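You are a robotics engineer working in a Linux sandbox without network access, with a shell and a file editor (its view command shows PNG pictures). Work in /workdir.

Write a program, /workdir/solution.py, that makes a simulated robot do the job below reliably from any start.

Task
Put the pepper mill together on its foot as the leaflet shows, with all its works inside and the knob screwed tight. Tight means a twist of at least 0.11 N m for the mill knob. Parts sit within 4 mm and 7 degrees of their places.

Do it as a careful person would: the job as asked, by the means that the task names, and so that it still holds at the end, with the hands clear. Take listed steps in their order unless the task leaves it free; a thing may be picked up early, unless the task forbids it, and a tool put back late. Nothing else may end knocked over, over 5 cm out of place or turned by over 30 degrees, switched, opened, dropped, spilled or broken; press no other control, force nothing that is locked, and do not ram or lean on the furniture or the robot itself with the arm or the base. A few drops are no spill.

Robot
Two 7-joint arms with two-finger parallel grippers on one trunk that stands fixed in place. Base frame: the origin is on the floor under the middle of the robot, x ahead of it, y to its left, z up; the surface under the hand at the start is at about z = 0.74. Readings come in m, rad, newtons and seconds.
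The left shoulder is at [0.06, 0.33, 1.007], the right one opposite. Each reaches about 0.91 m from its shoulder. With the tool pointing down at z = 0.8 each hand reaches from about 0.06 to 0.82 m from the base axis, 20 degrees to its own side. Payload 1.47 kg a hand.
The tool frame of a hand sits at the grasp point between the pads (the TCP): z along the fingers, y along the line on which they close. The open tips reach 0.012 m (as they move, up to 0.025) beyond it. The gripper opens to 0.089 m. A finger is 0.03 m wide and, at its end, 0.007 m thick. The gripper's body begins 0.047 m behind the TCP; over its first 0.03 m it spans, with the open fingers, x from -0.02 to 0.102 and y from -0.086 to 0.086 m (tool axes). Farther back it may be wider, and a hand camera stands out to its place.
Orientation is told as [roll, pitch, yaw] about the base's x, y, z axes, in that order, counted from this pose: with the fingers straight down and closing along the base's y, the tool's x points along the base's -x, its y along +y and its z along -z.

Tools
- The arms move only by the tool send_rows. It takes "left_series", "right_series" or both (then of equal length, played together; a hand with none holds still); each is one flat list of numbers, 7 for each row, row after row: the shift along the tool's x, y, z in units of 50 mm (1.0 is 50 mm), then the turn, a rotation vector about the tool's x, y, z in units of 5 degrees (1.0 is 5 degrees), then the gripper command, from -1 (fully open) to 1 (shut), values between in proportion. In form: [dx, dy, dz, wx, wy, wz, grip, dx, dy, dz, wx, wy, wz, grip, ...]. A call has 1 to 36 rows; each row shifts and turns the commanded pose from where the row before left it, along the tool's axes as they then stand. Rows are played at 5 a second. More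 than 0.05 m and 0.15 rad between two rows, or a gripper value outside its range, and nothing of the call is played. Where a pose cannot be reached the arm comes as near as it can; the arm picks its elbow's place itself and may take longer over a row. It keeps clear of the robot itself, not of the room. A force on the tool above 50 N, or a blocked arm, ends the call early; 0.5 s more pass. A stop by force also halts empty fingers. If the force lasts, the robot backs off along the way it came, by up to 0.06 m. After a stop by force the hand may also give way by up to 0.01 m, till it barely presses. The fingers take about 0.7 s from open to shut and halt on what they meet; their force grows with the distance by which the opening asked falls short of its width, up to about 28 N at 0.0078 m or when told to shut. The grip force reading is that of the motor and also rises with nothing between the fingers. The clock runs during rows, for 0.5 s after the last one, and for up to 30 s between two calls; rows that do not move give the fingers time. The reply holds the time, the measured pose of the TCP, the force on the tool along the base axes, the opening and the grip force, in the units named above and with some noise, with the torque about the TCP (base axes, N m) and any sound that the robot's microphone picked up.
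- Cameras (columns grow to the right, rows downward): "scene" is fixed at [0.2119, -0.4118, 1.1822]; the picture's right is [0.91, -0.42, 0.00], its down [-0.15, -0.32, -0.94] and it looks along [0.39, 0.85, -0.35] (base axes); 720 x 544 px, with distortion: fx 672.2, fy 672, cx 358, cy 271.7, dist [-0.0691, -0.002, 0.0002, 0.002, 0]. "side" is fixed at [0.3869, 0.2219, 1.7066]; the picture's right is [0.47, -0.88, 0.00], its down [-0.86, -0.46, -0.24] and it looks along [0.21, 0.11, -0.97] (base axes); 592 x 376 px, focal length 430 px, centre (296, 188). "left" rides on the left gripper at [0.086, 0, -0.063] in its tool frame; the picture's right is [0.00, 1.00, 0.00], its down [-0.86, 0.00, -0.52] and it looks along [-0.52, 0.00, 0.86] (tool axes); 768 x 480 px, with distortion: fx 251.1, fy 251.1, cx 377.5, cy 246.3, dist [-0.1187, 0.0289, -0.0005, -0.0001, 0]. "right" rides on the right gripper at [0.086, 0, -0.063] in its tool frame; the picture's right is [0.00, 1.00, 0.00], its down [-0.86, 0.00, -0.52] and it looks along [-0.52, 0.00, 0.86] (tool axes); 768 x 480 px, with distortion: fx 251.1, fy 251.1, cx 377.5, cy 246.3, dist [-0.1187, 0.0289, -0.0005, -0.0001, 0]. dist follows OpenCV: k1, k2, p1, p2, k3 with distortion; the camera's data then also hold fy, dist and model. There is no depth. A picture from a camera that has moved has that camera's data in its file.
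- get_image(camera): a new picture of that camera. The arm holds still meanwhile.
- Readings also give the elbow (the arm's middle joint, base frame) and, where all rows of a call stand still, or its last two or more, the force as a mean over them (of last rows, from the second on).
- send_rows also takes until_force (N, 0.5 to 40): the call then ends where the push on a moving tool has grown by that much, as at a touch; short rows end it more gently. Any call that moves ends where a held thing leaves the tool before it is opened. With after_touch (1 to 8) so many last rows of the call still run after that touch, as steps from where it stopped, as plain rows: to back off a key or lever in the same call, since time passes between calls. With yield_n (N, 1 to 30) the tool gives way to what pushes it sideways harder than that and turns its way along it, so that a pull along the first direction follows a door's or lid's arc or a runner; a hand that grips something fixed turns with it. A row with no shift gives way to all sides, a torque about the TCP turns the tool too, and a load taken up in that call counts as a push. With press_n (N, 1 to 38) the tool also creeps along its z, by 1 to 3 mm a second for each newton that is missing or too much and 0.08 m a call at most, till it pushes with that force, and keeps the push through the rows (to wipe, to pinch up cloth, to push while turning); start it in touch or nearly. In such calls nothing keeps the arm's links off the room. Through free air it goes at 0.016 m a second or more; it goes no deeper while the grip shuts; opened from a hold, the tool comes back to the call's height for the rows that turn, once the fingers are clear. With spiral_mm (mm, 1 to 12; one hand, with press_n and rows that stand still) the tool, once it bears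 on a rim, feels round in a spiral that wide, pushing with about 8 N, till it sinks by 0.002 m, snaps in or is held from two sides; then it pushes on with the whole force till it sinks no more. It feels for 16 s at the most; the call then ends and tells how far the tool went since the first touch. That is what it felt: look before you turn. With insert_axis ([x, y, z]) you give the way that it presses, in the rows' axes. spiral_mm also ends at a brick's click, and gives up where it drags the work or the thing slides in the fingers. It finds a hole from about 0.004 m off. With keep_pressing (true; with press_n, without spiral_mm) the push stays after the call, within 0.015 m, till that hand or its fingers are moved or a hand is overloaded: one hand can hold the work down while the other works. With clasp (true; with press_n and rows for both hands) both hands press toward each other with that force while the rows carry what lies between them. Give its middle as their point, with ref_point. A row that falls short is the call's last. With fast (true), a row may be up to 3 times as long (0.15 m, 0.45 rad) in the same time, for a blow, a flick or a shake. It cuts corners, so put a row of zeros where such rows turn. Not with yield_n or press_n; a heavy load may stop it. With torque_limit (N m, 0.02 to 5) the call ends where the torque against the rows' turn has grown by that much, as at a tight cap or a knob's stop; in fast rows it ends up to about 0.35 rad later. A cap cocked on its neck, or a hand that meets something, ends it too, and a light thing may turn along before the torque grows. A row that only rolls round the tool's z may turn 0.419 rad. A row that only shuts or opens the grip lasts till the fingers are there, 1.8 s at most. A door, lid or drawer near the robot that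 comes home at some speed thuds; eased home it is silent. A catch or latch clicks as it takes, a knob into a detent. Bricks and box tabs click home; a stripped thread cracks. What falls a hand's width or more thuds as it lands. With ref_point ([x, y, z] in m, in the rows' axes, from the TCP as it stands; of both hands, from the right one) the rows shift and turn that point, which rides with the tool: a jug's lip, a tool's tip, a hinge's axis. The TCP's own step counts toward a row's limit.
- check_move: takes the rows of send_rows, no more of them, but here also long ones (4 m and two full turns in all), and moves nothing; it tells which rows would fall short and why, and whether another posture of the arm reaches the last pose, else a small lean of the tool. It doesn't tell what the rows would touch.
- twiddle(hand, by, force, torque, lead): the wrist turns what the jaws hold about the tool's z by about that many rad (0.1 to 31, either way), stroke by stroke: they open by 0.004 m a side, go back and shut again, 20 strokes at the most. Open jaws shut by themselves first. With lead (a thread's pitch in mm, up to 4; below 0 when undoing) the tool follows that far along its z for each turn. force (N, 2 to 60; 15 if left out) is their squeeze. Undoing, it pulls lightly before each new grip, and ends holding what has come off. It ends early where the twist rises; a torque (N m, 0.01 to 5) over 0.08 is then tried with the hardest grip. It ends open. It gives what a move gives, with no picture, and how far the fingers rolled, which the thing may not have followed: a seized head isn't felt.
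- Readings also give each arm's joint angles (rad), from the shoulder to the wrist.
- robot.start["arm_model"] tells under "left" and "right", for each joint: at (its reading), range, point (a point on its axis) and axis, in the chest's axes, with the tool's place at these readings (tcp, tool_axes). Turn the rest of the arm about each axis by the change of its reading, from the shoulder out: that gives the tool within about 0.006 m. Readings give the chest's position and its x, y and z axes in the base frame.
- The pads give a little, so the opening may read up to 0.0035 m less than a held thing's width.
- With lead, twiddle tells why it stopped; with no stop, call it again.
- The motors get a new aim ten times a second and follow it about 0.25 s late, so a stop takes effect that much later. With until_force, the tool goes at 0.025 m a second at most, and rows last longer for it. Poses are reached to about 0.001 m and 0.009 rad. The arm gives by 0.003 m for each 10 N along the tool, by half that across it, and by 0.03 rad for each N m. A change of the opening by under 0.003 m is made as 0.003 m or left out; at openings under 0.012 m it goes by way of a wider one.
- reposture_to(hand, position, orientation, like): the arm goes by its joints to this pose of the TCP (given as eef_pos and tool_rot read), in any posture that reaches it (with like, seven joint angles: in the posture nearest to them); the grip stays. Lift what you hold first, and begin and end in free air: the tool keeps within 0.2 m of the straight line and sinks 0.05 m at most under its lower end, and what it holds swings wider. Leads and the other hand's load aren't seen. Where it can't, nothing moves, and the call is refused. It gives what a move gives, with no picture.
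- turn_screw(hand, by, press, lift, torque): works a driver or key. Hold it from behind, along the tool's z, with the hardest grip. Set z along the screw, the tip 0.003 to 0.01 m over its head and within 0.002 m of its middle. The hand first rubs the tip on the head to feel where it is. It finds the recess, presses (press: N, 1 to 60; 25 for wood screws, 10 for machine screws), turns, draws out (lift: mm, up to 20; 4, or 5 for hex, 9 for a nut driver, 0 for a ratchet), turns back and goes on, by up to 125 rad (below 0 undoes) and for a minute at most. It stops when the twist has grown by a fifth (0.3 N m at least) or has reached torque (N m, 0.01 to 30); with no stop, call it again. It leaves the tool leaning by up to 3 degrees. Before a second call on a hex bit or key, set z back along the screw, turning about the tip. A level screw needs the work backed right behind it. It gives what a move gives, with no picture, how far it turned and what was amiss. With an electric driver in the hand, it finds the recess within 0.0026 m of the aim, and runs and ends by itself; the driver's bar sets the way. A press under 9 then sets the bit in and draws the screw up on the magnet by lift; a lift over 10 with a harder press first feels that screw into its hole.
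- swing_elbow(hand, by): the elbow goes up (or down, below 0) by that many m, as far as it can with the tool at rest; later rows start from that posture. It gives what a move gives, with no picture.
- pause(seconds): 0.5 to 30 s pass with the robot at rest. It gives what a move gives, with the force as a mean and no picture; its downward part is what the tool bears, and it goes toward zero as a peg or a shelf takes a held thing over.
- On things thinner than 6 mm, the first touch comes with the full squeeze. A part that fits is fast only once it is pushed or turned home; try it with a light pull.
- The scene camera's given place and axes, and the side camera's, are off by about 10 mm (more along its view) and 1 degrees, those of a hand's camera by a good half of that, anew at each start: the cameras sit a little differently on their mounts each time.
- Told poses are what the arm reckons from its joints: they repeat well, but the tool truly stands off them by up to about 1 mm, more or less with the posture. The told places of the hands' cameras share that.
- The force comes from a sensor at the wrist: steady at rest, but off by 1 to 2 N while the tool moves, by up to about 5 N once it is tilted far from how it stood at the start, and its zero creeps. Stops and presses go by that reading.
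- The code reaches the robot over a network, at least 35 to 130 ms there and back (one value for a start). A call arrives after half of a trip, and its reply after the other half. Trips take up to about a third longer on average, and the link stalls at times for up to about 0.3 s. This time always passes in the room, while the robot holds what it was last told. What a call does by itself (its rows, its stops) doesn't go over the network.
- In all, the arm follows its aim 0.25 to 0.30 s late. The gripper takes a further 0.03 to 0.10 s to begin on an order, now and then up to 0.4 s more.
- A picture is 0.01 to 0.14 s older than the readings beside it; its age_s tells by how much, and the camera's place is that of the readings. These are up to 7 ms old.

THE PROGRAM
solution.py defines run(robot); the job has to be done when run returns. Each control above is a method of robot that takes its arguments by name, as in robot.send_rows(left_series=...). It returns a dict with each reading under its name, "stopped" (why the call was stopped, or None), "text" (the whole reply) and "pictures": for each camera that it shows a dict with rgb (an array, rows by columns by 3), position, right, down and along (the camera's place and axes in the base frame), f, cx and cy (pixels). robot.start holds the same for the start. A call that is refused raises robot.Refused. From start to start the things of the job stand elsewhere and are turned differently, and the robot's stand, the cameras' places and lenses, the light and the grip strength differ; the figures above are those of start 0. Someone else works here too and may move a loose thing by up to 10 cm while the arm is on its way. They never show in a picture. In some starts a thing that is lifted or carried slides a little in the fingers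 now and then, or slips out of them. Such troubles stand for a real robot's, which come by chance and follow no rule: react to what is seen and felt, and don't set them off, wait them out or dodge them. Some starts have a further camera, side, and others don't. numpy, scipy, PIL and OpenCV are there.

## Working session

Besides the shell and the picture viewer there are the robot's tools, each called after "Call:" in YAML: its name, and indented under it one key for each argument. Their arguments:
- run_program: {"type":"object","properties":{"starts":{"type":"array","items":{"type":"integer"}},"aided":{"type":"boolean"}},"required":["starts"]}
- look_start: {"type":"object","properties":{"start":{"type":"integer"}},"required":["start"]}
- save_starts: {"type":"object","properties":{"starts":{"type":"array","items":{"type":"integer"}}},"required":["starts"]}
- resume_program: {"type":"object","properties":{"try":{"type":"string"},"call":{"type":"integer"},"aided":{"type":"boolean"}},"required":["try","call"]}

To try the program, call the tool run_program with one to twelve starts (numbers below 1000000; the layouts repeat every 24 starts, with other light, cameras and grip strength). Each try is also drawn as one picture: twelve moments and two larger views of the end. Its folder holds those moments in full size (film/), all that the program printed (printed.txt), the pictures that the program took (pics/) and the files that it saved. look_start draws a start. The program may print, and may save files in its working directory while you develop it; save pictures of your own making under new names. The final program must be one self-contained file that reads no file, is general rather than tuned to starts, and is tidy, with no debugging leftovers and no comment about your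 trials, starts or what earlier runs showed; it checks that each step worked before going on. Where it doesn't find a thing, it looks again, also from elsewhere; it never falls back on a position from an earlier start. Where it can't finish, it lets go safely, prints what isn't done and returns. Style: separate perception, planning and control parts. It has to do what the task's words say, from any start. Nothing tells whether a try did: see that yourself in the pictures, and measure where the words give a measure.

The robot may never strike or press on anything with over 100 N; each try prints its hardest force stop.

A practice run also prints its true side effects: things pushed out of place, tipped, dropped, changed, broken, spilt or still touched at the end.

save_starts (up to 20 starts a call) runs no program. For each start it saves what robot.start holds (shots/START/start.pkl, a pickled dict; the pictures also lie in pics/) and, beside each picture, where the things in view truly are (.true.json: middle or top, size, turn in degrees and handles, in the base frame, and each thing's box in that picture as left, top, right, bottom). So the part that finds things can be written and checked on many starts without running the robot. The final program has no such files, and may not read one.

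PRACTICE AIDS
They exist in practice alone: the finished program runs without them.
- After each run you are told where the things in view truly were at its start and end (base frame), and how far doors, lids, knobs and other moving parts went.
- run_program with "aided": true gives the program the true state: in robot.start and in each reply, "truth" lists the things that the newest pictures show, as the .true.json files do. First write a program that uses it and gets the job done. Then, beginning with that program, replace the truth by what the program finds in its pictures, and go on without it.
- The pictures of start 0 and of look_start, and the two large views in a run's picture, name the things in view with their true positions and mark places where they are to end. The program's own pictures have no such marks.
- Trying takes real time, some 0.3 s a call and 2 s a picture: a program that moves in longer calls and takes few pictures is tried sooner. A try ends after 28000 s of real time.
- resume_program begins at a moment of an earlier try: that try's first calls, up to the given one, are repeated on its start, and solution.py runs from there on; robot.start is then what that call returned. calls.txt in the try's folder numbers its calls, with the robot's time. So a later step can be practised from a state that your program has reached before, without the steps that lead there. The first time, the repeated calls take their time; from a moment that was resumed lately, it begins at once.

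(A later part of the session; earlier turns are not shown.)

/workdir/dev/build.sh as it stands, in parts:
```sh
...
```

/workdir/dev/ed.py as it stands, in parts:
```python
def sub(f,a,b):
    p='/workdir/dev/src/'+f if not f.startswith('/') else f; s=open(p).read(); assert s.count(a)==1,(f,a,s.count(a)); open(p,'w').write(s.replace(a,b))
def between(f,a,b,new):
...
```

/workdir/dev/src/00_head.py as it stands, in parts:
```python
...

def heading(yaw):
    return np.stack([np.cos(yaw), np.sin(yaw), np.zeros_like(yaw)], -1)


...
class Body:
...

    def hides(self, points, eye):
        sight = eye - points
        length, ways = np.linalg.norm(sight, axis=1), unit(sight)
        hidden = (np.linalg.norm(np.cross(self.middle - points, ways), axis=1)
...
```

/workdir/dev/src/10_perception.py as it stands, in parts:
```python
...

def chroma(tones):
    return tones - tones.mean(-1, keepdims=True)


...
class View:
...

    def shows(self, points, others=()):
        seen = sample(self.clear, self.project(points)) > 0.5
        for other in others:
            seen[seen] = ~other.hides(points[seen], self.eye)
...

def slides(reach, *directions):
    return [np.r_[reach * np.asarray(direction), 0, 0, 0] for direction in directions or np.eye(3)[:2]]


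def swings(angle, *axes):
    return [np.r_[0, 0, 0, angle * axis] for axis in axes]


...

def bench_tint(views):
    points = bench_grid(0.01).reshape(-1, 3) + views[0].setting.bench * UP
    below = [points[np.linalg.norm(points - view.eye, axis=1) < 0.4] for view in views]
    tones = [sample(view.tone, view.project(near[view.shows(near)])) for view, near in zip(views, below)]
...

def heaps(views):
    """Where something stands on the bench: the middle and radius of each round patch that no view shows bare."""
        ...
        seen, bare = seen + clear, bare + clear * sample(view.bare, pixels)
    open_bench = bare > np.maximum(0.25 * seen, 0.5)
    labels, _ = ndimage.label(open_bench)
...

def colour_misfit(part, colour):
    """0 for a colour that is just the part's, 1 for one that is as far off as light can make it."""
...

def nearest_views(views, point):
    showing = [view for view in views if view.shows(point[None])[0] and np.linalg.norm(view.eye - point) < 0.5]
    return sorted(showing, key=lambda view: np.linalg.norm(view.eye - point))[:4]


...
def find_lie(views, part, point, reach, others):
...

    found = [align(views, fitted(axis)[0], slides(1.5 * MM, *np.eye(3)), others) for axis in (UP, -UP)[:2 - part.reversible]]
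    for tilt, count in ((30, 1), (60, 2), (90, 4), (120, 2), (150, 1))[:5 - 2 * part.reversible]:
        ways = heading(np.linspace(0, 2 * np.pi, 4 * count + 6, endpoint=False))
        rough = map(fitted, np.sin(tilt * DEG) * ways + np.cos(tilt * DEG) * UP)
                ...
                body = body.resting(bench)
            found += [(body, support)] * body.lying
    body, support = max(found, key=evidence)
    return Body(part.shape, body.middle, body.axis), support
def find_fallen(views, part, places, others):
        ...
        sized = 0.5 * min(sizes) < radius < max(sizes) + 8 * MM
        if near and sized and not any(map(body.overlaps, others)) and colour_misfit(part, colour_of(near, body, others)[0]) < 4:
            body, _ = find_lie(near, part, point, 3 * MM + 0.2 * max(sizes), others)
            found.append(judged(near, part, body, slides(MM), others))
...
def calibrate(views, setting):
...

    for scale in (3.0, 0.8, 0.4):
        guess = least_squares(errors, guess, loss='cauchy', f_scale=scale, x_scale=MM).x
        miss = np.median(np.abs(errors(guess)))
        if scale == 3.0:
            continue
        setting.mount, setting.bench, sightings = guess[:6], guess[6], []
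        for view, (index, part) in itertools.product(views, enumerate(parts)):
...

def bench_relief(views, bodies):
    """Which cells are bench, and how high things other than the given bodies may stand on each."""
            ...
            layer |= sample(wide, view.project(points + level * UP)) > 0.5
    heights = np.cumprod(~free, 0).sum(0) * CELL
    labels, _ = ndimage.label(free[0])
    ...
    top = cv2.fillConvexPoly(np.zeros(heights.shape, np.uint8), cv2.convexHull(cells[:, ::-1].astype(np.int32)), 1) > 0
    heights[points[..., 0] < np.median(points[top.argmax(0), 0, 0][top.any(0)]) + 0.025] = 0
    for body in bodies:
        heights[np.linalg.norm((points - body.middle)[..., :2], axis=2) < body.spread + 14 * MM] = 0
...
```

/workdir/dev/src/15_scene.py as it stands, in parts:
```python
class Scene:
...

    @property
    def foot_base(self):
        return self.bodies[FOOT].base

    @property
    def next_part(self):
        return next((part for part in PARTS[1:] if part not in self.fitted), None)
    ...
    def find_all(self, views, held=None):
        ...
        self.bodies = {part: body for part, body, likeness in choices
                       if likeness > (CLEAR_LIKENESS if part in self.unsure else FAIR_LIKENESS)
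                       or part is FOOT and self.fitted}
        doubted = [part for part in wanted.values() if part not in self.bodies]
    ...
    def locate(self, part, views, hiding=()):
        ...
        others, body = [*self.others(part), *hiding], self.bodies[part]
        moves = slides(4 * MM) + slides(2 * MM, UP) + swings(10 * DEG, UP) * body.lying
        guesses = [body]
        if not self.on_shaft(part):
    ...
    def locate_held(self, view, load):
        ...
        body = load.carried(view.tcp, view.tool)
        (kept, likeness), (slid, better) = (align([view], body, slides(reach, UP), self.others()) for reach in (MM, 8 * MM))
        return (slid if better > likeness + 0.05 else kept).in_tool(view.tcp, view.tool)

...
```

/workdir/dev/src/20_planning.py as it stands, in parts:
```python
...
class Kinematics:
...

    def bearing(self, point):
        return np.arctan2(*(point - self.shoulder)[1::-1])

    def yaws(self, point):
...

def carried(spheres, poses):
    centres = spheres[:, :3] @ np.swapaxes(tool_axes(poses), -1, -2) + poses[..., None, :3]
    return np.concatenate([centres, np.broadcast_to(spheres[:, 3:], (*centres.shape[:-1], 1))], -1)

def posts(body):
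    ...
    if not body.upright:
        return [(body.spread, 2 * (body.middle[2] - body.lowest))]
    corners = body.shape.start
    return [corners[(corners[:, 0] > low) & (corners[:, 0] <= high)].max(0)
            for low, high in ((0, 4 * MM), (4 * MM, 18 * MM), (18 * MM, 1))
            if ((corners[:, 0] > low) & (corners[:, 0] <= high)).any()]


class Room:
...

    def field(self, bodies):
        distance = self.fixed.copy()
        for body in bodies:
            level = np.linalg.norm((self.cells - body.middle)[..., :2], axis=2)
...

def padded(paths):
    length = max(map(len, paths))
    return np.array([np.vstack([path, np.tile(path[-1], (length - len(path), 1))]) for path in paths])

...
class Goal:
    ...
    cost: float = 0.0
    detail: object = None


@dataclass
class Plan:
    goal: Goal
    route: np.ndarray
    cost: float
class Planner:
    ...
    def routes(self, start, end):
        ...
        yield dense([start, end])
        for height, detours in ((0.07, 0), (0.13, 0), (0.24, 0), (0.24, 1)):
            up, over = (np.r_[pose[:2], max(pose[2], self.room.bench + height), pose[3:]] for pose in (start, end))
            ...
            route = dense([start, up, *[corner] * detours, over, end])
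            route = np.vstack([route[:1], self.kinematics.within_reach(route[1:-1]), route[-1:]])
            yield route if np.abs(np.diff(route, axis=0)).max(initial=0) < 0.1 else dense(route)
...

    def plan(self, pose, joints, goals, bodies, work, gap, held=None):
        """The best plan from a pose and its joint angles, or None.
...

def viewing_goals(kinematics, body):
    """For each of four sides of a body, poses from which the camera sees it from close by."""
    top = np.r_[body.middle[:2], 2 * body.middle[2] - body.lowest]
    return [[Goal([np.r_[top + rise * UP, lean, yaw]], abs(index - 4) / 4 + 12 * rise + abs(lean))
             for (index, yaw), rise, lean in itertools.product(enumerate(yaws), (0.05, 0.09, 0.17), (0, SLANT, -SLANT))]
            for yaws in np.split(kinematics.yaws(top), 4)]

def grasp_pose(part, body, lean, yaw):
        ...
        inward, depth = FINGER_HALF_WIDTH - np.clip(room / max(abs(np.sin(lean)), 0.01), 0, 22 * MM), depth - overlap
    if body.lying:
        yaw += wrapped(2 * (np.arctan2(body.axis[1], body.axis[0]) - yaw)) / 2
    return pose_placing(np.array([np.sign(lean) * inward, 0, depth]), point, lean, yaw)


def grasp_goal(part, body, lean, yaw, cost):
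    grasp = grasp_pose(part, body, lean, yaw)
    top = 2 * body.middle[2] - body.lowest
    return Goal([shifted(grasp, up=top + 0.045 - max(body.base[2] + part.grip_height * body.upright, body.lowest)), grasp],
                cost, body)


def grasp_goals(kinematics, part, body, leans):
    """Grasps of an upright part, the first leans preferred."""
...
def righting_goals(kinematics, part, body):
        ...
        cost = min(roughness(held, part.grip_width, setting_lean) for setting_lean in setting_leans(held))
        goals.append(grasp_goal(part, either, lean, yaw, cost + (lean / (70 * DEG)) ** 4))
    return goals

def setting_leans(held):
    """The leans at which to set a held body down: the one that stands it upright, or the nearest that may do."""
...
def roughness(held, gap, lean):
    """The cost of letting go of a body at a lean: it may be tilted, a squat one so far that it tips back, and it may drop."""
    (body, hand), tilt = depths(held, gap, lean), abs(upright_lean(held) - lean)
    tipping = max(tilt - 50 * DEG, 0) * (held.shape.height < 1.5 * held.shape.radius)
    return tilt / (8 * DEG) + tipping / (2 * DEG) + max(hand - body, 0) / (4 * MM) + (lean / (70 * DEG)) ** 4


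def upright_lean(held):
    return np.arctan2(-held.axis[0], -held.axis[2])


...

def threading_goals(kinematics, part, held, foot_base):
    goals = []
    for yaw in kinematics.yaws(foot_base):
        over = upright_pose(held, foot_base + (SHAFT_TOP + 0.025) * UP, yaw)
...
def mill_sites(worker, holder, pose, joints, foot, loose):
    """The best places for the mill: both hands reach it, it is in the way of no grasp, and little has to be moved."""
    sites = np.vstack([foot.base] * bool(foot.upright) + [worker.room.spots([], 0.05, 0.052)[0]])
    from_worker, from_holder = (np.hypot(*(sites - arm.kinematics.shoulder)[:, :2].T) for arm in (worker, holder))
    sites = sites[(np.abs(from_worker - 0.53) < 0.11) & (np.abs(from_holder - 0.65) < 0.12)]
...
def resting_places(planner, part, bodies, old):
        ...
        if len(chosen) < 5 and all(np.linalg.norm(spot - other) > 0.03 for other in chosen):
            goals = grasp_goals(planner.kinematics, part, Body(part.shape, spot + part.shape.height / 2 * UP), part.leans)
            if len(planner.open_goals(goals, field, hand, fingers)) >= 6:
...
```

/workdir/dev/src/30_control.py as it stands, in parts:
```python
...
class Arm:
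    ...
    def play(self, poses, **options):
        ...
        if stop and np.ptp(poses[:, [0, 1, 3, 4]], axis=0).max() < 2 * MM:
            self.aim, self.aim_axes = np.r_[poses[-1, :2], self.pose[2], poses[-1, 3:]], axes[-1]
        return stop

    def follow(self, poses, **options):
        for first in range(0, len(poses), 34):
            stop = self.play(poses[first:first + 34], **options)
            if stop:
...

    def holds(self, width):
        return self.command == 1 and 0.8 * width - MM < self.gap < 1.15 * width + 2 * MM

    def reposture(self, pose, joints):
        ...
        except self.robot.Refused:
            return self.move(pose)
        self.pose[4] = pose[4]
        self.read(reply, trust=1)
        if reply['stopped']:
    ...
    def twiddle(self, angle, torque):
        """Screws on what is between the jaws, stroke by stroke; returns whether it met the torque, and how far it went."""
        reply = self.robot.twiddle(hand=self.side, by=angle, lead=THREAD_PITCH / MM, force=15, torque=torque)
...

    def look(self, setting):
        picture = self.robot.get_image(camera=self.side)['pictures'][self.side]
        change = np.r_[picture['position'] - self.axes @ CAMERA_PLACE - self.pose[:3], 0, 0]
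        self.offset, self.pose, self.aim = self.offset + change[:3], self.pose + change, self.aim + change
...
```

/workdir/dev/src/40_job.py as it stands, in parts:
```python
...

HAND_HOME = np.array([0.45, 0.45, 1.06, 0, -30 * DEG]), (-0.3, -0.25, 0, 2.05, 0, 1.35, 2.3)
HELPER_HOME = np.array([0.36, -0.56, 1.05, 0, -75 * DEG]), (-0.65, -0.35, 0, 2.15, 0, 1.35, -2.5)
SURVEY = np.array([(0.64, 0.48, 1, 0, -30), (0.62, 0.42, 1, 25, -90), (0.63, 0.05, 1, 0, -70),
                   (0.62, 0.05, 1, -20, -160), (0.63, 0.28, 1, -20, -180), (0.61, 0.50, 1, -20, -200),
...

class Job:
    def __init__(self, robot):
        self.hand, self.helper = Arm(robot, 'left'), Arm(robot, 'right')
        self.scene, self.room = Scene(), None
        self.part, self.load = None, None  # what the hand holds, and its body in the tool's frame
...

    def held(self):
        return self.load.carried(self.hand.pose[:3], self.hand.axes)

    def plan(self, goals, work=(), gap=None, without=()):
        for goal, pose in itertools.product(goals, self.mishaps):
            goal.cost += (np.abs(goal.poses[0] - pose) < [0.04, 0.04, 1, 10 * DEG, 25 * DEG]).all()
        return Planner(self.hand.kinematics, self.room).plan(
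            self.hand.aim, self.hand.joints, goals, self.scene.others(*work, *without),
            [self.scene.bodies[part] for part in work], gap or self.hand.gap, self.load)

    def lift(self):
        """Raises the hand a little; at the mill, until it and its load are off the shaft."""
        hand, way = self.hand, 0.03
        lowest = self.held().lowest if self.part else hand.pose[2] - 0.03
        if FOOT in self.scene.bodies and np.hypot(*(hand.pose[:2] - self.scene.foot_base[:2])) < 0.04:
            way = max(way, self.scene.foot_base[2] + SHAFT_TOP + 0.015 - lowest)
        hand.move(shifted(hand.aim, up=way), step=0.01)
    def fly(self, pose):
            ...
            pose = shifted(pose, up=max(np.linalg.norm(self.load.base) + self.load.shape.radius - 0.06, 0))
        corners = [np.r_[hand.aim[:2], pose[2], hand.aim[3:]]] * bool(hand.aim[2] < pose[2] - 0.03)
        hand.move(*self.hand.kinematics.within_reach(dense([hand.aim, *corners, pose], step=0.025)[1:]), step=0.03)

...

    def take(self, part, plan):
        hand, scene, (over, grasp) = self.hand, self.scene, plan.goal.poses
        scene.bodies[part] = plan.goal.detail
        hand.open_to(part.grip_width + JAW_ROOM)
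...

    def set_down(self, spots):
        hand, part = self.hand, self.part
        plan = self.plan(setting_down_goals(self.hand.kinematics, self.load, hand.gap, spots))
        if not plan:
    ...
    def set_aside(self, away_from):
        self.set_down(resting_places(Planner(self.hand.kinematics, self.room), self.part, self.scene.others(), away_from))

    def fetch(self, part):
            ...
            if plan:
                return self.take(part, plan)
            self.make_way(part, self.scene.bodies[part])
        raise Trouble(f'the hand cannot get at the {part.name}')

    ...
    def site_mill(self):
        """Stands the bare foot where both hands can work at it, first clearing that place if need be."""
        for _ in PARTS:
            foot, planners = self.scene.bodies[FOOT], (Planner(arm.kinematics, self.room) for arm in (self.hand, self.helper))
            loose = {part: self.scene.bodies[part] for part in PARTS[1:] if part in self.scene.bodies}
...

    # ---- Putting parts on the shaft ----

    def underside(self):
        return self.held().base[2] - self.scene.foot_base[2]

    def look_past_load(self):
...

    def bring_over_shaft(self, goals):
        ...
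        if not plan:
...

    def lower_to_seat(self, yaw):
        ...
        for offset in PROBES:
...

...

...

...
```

```bash
cd /workdir && cp -r dev/src /tmp/src_030plus && python3 - <<'E'
import sys; sys.path.insert(0,'dev')
from ed import *
f='00_head.py'
sub(f,'''    @property
    def bulk(self):''','''    @property
    def highest(self):
        return 2 * self.middle[2] - self.lowest

    @property
    def bulk(self):''')
sub(f,'''    def hides(self, points, eye):
''','''    def hides(self, points, eye):
        """Which of the points an eye cannot see because of it."""
''')
sub(f,'''def heading(yaw):
''','''def heading(yaw):
    """The level direction of a yaw."""
''')
f='10_perception.py'
sub(f,'''def chroma(tones):
''','''def chroma(tones):
    """Logarithmic colours without their brightness."""
''')
sub(f,'''    def shows(self, points, others=()):
''','''    def shows(self, points, others=()):
        """Which points are in the picture, hidden neither by the hand nor by the other bodies."""
''')
sub(f,'''def slides(reach, *directions):
''','''def slides(reach, *directions):
    """Twists that shift a body along the directions, or else along the bench."""
''')
sub(f,'''def swings(angle, *axes):
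''','''def swings(angle, *axes):
    """Twists that turn a body about the axes."""
''')
sub(f,'''def bench_tint(views):
''','''def bench_tint(views):
    """The usual chroma of what lies under the camera."""
''')
sub(f,'''def nearest_views(views, point):
    showing = [view for view in views if view.shows(point[None])[0] and np.linalg.norm(view.eye - point) < 0.5]
''','''def nearest_views(views, point):
    """The few views that show a point from nearest by."""
    showing = [view for view in views if view.shows(point[None])[0] and np.linalg.norm(view.eye - point) < 0.5]
''')
between(f,"    found = [align(views, fitted(axis)[0]","        ways = heading",'''    ends = (UP,) if part.reversible else (UP, -UP)
    found = [align(views, fitted(axis)[0], slides(1.5 * MM, *np.eye(3)), others) for axis in ends]
    for tilt, count in ((30, 1), (60, 2), (90, 4), (120, 2), (150, 1)):
        if part.reversible and tilt > 90:
            break
''')
sub(f,"            found += [(body, support)] * body.lying\n","            if body.lying:\n                found.append((body, support))\n")
sub(f,"        if near and sized and not any(map(body.overlaps, others)) and colour_misfit(part, colour_of(near, body, others)[0]) < 4:\n",
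"        free = not any(map(body.overlaps, others))\n        if near and sized and free and colour_misfit(part, colour_of(near, body, others)[0]) < 4:\n")
sub(f,'''    for scale in (3.0, 0.8, 0.4):
        guess = least_squares(errors, guess, loss='cauchy', f_scale=scale, x_scale=MM).x
        miss = np.median(np.abs(errors(guess)))
        if scale == 3.0:
            continue
''','''    guess = least_squares(errors, guess, loss='cauchy', f_scale=3.0, x_scale=MM).x
    for scale in (0.8, 0.4):
        guess = least_squares(errors, guess, loss='cauchy', f_scale=scale, x_scale=MM).x
        miss = np.median(np.abs(errors(guess)))
''')
between(f,"def bench_relief(","    heights = np.cumprod",'''def open_bench(view):
    """1 where a picture shows a wide stretch of bare bench."""
    lit = np.abs(view.tone.mean(2) - view.bench_tone.mean()) < 0.6
    labels, _ = ndimage.label(ndimage.binary_opening((view.bare * view.clear > 0) & lit, iterations=2))
    wide = (labels > 0) & (np.bincount(labels.ravel())[labels] > 3000)
    return ndimage.binary_dilation(wide, iterations=2).astype(np.float32)


def bench_relief(views, bodies):
    """Which cells are bench, and how high things other than the given bodies may stand on each.

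    A place over the bench is free if some picture shows the bench behind it.
    """
    points = bench_grid(CELL) + (views[0].setting.bench + CELL / 2) * UP
    levels = np.arange(0, 0.33, CELL)
    free = np.zeros((len(levels), *points.shape[:2]), bool)
    for view in views:
        wide = open_bench(view)
        for layer, level in zip(free, levels):
            layer |= sample(wide, view.project(points + level * UP)) > 0.5
''')
sub(f,'''    heights[points[..., 0] < np.median(points[top.argmax(0), 0, 0][top.any(0)]) + 0.025] = 0
''','''    front_edge = np.median(points[top.argmax(0), 0, 0][top.any(0)])
    heights[points[..., 0] < front_edge + 0.025] = 0
''')
s=open('dev/src/'+f).read(); a=s.index('def heaps'); b=s.index('def colour_misfit')
open('dev/src/'+f,'w').write(s[:a]+s[a:b].replace('open_bench','empty')+s[b:])
f='15_scene.py'
sub(f,"        (kept, likeness), (slid, better) = (align([view], body, slides(reach, UP), self.others()) for reach in (MM, 8 * MM))\n",
"        kept, likeness = align([view], body, slides(MM, UP), self.others())\n        slid, better = align([view], body, slides(8 * MM, UP), self.others())\n")
sub(f,'''        moves = slides(4 * MM) + slides(2 * MM, UP) + swings(10 * DEG, UP) * body.lying
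''','''        moves = slides(4 * MM) + slides(2 * MM, UP) + (swings(10 * DEG, UP) if body.lying else [])
''')
sub(f,'''                       if likeness > (CLEAR_LIKENESS if part in self.unsure else FAIR_LIKENESS)
                       or part is FOOT and self.fitted}''','''                       if likeness > (CLEAR_LIKENESS if part in self.unsure else FAIR_LIKENESS)
                       or (part is FOOT and self.fitted)}''')
f='20_planning.py'
between(f,"        for height, detours in","            route = np.vstack([route[:1]",'''        for height, detour in ((0.07, False), (0.13, False), (0.24, False), (0.24, True)):
            up, over = (np.r_[pose[:2], max(pose[2], self.room.bench + height), pose[3:]] for pose in (start, end))
            near, far = sorted((up, over), key=lambda pose: pose[0])
            corner = np.r_[near[0], far[1], (up + over)[2:] / 2]
            route = dense([start, up, corner, over, end] if detour else [start, up, over, end])
''')
between(f,"def grasp_goal(","def grasp_goals",'''def grasp_goal(part, body, lean, yaw, cost):
    """A grasp, reached from a pose at which the fingers are over the part."""
    grasp = grasp_pose(part, body, lean, yaw)
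    fingers = body.base[2] + part.grip_height if body.upright else max(body.base[2], body.lowest)
    return Goal([shifted(grasp, up=body.highest + 0.045 - fingers), grasp], cost, body)


''')
sub(f,"top = np.r_[body.middle[:2], 2 * body.middle[2] - body.lowest]","top = np.r_[body.middle[:2], body.highest]")
sub(f,"return [(body.spread, 2 * (body.middle[2] - body.lowest))]","return [(body.spread, body.highest - body.lowest)]")
sub(f,'''    corners = body.shape.start
    return [corners[(corners[:, 0] > low) & (corners[:, 0] <= high)].max(0)
            for low, high in ((0, 4 * MM), (4 * MM, 18 * MM), (18 * MM, 1))
            if ((corners[:, 0] > low) & (corners[:, 0] <= high)).any()]
''','''    corners = body.shape.start[body.shape.start[:, 0] > 0]
    sizes = np.digitize(corners[:, 0], (4 * MM, 18 * MM), right=True)
    return [corners[sizes == size].max(0) for size in np.unique(sizes)]
''')
sub(f,'''    """The cost of letting go of a body at a lean: it may be tilted, a squat one so far that it tips back, and it may drop."""''',
'''    """The cost of letting go of a body at a lean: it may drop, be tilted, or if squat even tip back.""" '''.rstrip())
sub(f,"(4 * MM) + (lean / (70 * DEG)) ** 4","(4 * MM) + strain(lean)")
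sub(f,"cost + (lean / (70 * DEG)) ** 4","cost + strain(lean)")
sub(f,"def setting_leans(held):",'''def strain(lean):
    """The cost of a lean that brings the hand's body close to the bench."""
    return (lean / (70 * DEG)) ** 4


def setting_leans(held):''')
sub(f,"goals = grasp_goals(planner.kinematics, part, Body(part.shape, spot + part.shape.height / 2 * UP), part.leans)","goals = grasp_goals(planner.kinematics, part, standing(part.shape, spot, spot[2]), part.leans)")
sub(f,"    sites = np.vstack([foot.base] * bool(foot.upright) + [worker.room.spots([], 0.05, 0.052)[0]])\n","    sites, _ = worker.room.spots([], 0.05, 0.052)\n    if foot.upright:\n        sites = np.vstack([foot.base, sites])\n")
sub(f,'''def carried(spheres, poses):
''','''def carried(spheres, poses):
    """Spheres of the tool's frame in the room, for each pose."""
''')
sub(f,'''    def field(self, bodies):
''','''    def field(self, bodies):
        """The distances with these bodies on the bench as well."""
''')
sub(f,'''def padded(paths):
''','''def padded(paths):
    """Paths as one array, the shorter ones staying at their last pose."""
''')
sub(f,'''def upright_lean(held):
''','''def upright_lean(held):
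    """The lean of the hand at which a held body is upright."""
''')
sub(f,'''def threading_goals(kinematics, part, held, foot_base):
''','''def threading_goals(kinematics, part, held, foot_base):
    """Ways to bring a held part over the shaft, down to its seat, and the hand away again."""
''')
sub(f,'''    detail: object = None
''','''    detail: object = None  # what the goal is about: the body to take or the spot to set it on
''')
sub(f,'''class Plan:
    goal: Goal''','''class Plan:
    """A chosen goal and the poses that lead to its first one."""
    goal: Goal''')
sub(f,'''    def bearing(self, point):
''','''    def bearing(self, point):
        """The yaw from the shoulder to a point."""
''')
between(f,"    def plan(self, pose, joints","def viewing_goals",'''    def rate(self, joints, goals, routes, near_field, far_field, hand, fingers):
        """The cost of each goal with its route; inf where something is touched or a joint runs out.

        A hand that starts close to a thing or to a limit is given a few steps to get away from it.
        """
        approach, close = padded(routes), padded([dense(goal.poses) for goal in goals])
        paths, split = np.concatenate([approach, close], 1), approach.shape[1]
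        _, ease, arm = self.kinematics.follow(joints, paths)
        spheres, tips = np.concatenate([arm, carried(hand, paths)], 2), carried(fingers, paths)
        on_way = self.room.clearance(far_field, spheres[:, :split], tips[:, :split])
        at_work = self.room.clearance(near_field, spheres[:, split:], tips[:, split:]).min(1)
        leaving = np.maximum(1 - np.arange(paths.shape[1]) / 4, 0)
        on_way = (on_way + np.maximum(0.02 - on_way[:, :1], 0) * leaving[:split]).min(1)
        ease = (ease + np.maximum(0.1 - ease[:, :1], 0) * leaving).min(1)
        elbow_low = np.maximum(self.kinematics.shoulder[2] + 0.15 - arm[:, -1, 0, 2], 0)
        costs = (np.maximum(1 - on_way / 0.03, 0) ** 2 * 4 + np.maximum(1 - at_work / 0.025, 0) ** 2 * 4
                 + np.maximum(1 - ease / 0.3, 0) ** 2 * 3 + elbow_low * 5
                 + [goal.cost + 0.01 * len(route) for goal, route in zip(goals, routes)])
        return np.where((np.minimum(on_way, at_work) > LEAST_CLEARANCE) & (ease > 0), costs, np.inf)

    def plan(self, pose, joints, goals, bodies, work, gap, held=None):
        """The best plan from a pose and its joint angles, or None.

        The route keeps clear of the bodies and of the work; the goal's own poses only of the bodies.
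        """
        near_field, far_field = self.room.field(bodies), self.room.field([*bodies, *work])
        hand, fingers = hand_spheres(gap, held)
        options = [(goal, route) for goal in self.open_goals(goals, near_field, hand, fingers)
                   for route in self.routes(pose, goal.poses[0])]
        plans = []
        for first in range(0, len(options), 200):
            goals, routes = zip(*options[first:first + 200])
            costs = self.rate(joints, goals, routes, near_field, far_field, hand, fingers)
            plans += [Plan(goal, route[1:], cost) for goal, route, cost in zip(goals, routes, costs) if cost < np.inf]
        return min(plans, key=lambda plan: plan.cost, default=None)


''')
sub(f,'''    return [[Goal([np.r_[top + rise * UP, lean, yaw]], abs(index - 4) / 4 + 12 * rise + abs(lean))
             for (index, yaw), rise, lean in itertools.product(enumerate(yaws), (0.05, 0.09, 0.17), (0, SLANT, -SLANT))]
''','''    stances = list(itertools.product((0.05, 0.09, 0.17), (0, SLANT, -SLANT)))
    return [[Goal([np.r_[top + rise * UP, lean, yaw]], abs(index - 4) / 4 + 12 * rise + abs(lean))
             for index, yaw in enumerate(yaws) for rise, lean in stances]
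''')
f='30_control.py'
sub(f,'"""Screws on what is between the jaws, stroke by stroke; returns whether it met the torque, and how far it went."""','"""Screws on what is between the jaws; returns whether it met the torque, and how far it turned."""')
sub(f,'''    def follow(self, poses, **options):
''','''    def follow(self, poses, **options):
        """Plays poses in as many calls as they need; returns why it stopped early, if it did."""
''')
sub(f,'''    def holds(self, width):
''','''    def holds(self, width):
        """Whether the jaws are shut on something of about that width."""
''')
sub(f,'''    def look(self, setting):
''','''    def look(self, setting):
        """Takes a picture, and counts the hand's place from where the camera says it is."""
''')
sub(f,'''            self.aim, self.aim_axes = np.r_[poses[-1, :2], self.pose[2], poses[-1, 3:]], axes[-1]
''','''            # A move straight up or down keeps its line, although the arm gives a little.
            self.aim, self.aim_axes = np.r_[poses[-1, :2], self.pose[2], poses[-1, 3:]], axes[-1]
''')
f='40_job.py'
sub(f,'''class Job:
''','''class Job:
    """The steps of the job. Each checks its outcome and raises Trouble if that is not as it should be."""

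''')
between(f,"    def held(self):","    def lift(self):",'''    def held(self):
        """The held part's body in the room."""
        return self.load.carried(self.hand.pose[:3], self.hand.axes)

    def planner(self, arm):
        return Planner(arm.kinematics, self.room)

    def plan(self, goals, work=(), gap=None, without=()):
        """The left hand's best plan for one of the goals; those that went wrong before cost more."""
        for goal, pose in itertools.product(goals, self.mishaps):
            goal.cost += (np.abs(goal.poses[0] - pose) < [0.04, 0.04, 1, 10 * DEG, 25 * DEG]).all()
        return self.planner(self.hand).plan(
            self.hand.aim, self.hand.joints, goals, self.scene.others(*work, *without),
            [self.scene.bodies[part] for part in work], gap or self.hand.gap, self.load)

''')
sub(f,"        corners = [np.r_[hand.aim[:2], pose[2], hand.aim[3:]]] * bool(hand.aim[2] < pose[2] - 0.03)\n","        corners = [np.r_[hand.aim[:2], pose[2], hand.aim[3:]]] if hand.aim[2] < pose[2] - 0.03 else []\n")
sub(f,"self.set_down(resting_places(Planner(self.hand.kinematics, self.room), self.part,","self.set_down(resting_places(self.planner(self.hand), self.part,")
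between(f,"        for _ in PARTS:\n","    # ---- Putting parts",'''        hand, scene = self.hand, self.scene
        for _ in PARTS:
            foot, loose = scene.bodies[FOOT], {part: scene.bodies[part] for part in PARTS[1:] if part in scene.bodies}
            sites = mill_sites(self.planner(hand), self.planner(self.helper), hand.aim, hand.joints, foot, loose)
            if not len(sites) or np.array_equal(sites[0], foot.base):
                return
            crowding = [part for part, body in loose.items() if crowds(body, sites[0])]
            if not crowding:
                self.fetch(FOOT)
                self.set_down([site for site in sites if not any(crowds(body, site) for body in scene.others())])
                return
            self.make_way(crowding[0], on_mill(FOOT.shape, sites[0]))

''')
sub(f,"plan = Planner(self.helper.kinematics, self.room).plan(","plan = self.planner(helper).plan(")
sub(f,'''            hand.follow(dense([hand.aim, shifted(hand.aim, up=self.scene.setting.bench - self.held().lowest)], 5 * MM)[1:],
                        until_force=4)
''','''            down = shifted(hand.aim, up=self.scene.setting.bench - self.held().lowest)
            hand.follow(dense([hand.aim, down], 5 * MM)[1:], until_force=4)
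''')
sub(f,'''    def take(self, part, plan):
''','''    def take(self, part, plan):
        """Grasps and lifts a part, measuring it twice more on the way down."""
''')
sub(f,'''    def set_down(self, spots):
''','''    def set_down(self, spots):
        """Stands the held part on one of the spots, feeling for the bench."""
''')
sub(f,'''    def underside(self):
''','''    def underside(self):
        """How high the held part's underside is over the foot's."""
''')
sub(f,'''    def bring_over_shaft(self, goals):
''','''    def bring_over_shaft(self, goals):
        """Centres the held part over the shaft by sight, and returns the hand's yaw."""
''')
sub(f,'''    def lower_to_seat(self, yaw):
''','''    def lower_to_seat(self, yaw):
        """Threads the held part down the shaft; where it catches, stirs it and tries a little to the side."""
''')
sub(f,'''    def fit(self, part):
''','''    def fit(self, part):
        """Puts a part on the mill and sees that it stays there."""
''')
sub(f,'''    def hold_foot(self):
''','''    def hold_foot(self):
        """Takes the foot with the right hand, so that the mill does not turn with its knob."""
''')
sub(f,'''                return hand.move(shifted(hand.aim, up=-2.5 * MM), step=MM)
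''','''                hand.move(shifted(hand.aim, up=-2.5 * MM), step=MM)
                return
''')
sub(f,'''                return self.take(part, plan)
''','''                self.take(part, plan)
                return
''')
sub(f,'''            return job.work()
''','''            job.work()
            return
''')
sub(f,'''def run(robot):
''','''def run(robot):
    """Does the job; after each setback, looks at everything anew and goes on from there."""
''')
sub(f,'''HAND_HOME = np''','''# Where each hand waits, with the joint angles of a posture that leaves the arm room on all sides.
HAND_HOME = np''')
sub(f,'''SURVEY = np.array([''','''# Poses from which the camera sees the whole bench, and further ones for when something does not show well.
SURVEY = np.array([''')
sub('30_control.py',"            return self.move(pose)\n","            self.move(pose)\n            return\n")
E
awk 'length>120 {print FILENAME":"FNR": "$0}' dev/src/*.py | sed 's/dev.src.//'; sh dev/build.sh
cat > dev/t_same.py <<'E'
import sys; sys.path.insert(0,'/workdir/dev')
from replay import *
import replay as rp
worst=[0,0]
class F(Fake):
    def __getattr__(s,name):
        fn=Fake.__getattr__(s,name)
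        def call(**kw):
            r=fn(**kw); k=s.C[s.n][1]
            for key in kw:
                if key.endswith('series'):
                    d=np.abs(np.array(kw[key])-k[key]).max() if len(kw[key])==len(k[key]) else 99
                    if d>worst[0]: worst[:]=d,s.n
            return r
        return call
rp.Fake=F
job,V,robot=replay(sys.argv[1],own=False); print(sys.argv[1],robot.n,len(robot.C)-1,worst)
E
for r in 030_start135 030_start140 030_start134; do python3 dev/t_same.py $r | grep -v Setback; done
```

```text
030_start135 428 428 [0, 0]
replay: End('deviates at 156: reposture_to for send_rows')
030_start140 156 314 [99, 154]
030_start134 339 339 [0, 0]
```

```bash
cd /workdir && sh dev/build.sh final && wc -l solution.py && grep -n -i -E "recorder|debug|todo|trial|start[0-9]|open\(|pickle|truth|imwrite" solution.py | head -30; python -c "import ast,sys; ast.parse(open('/workdir/solution.py').read()); print('ok')"
```

```text
1784 solution.py
ok
```

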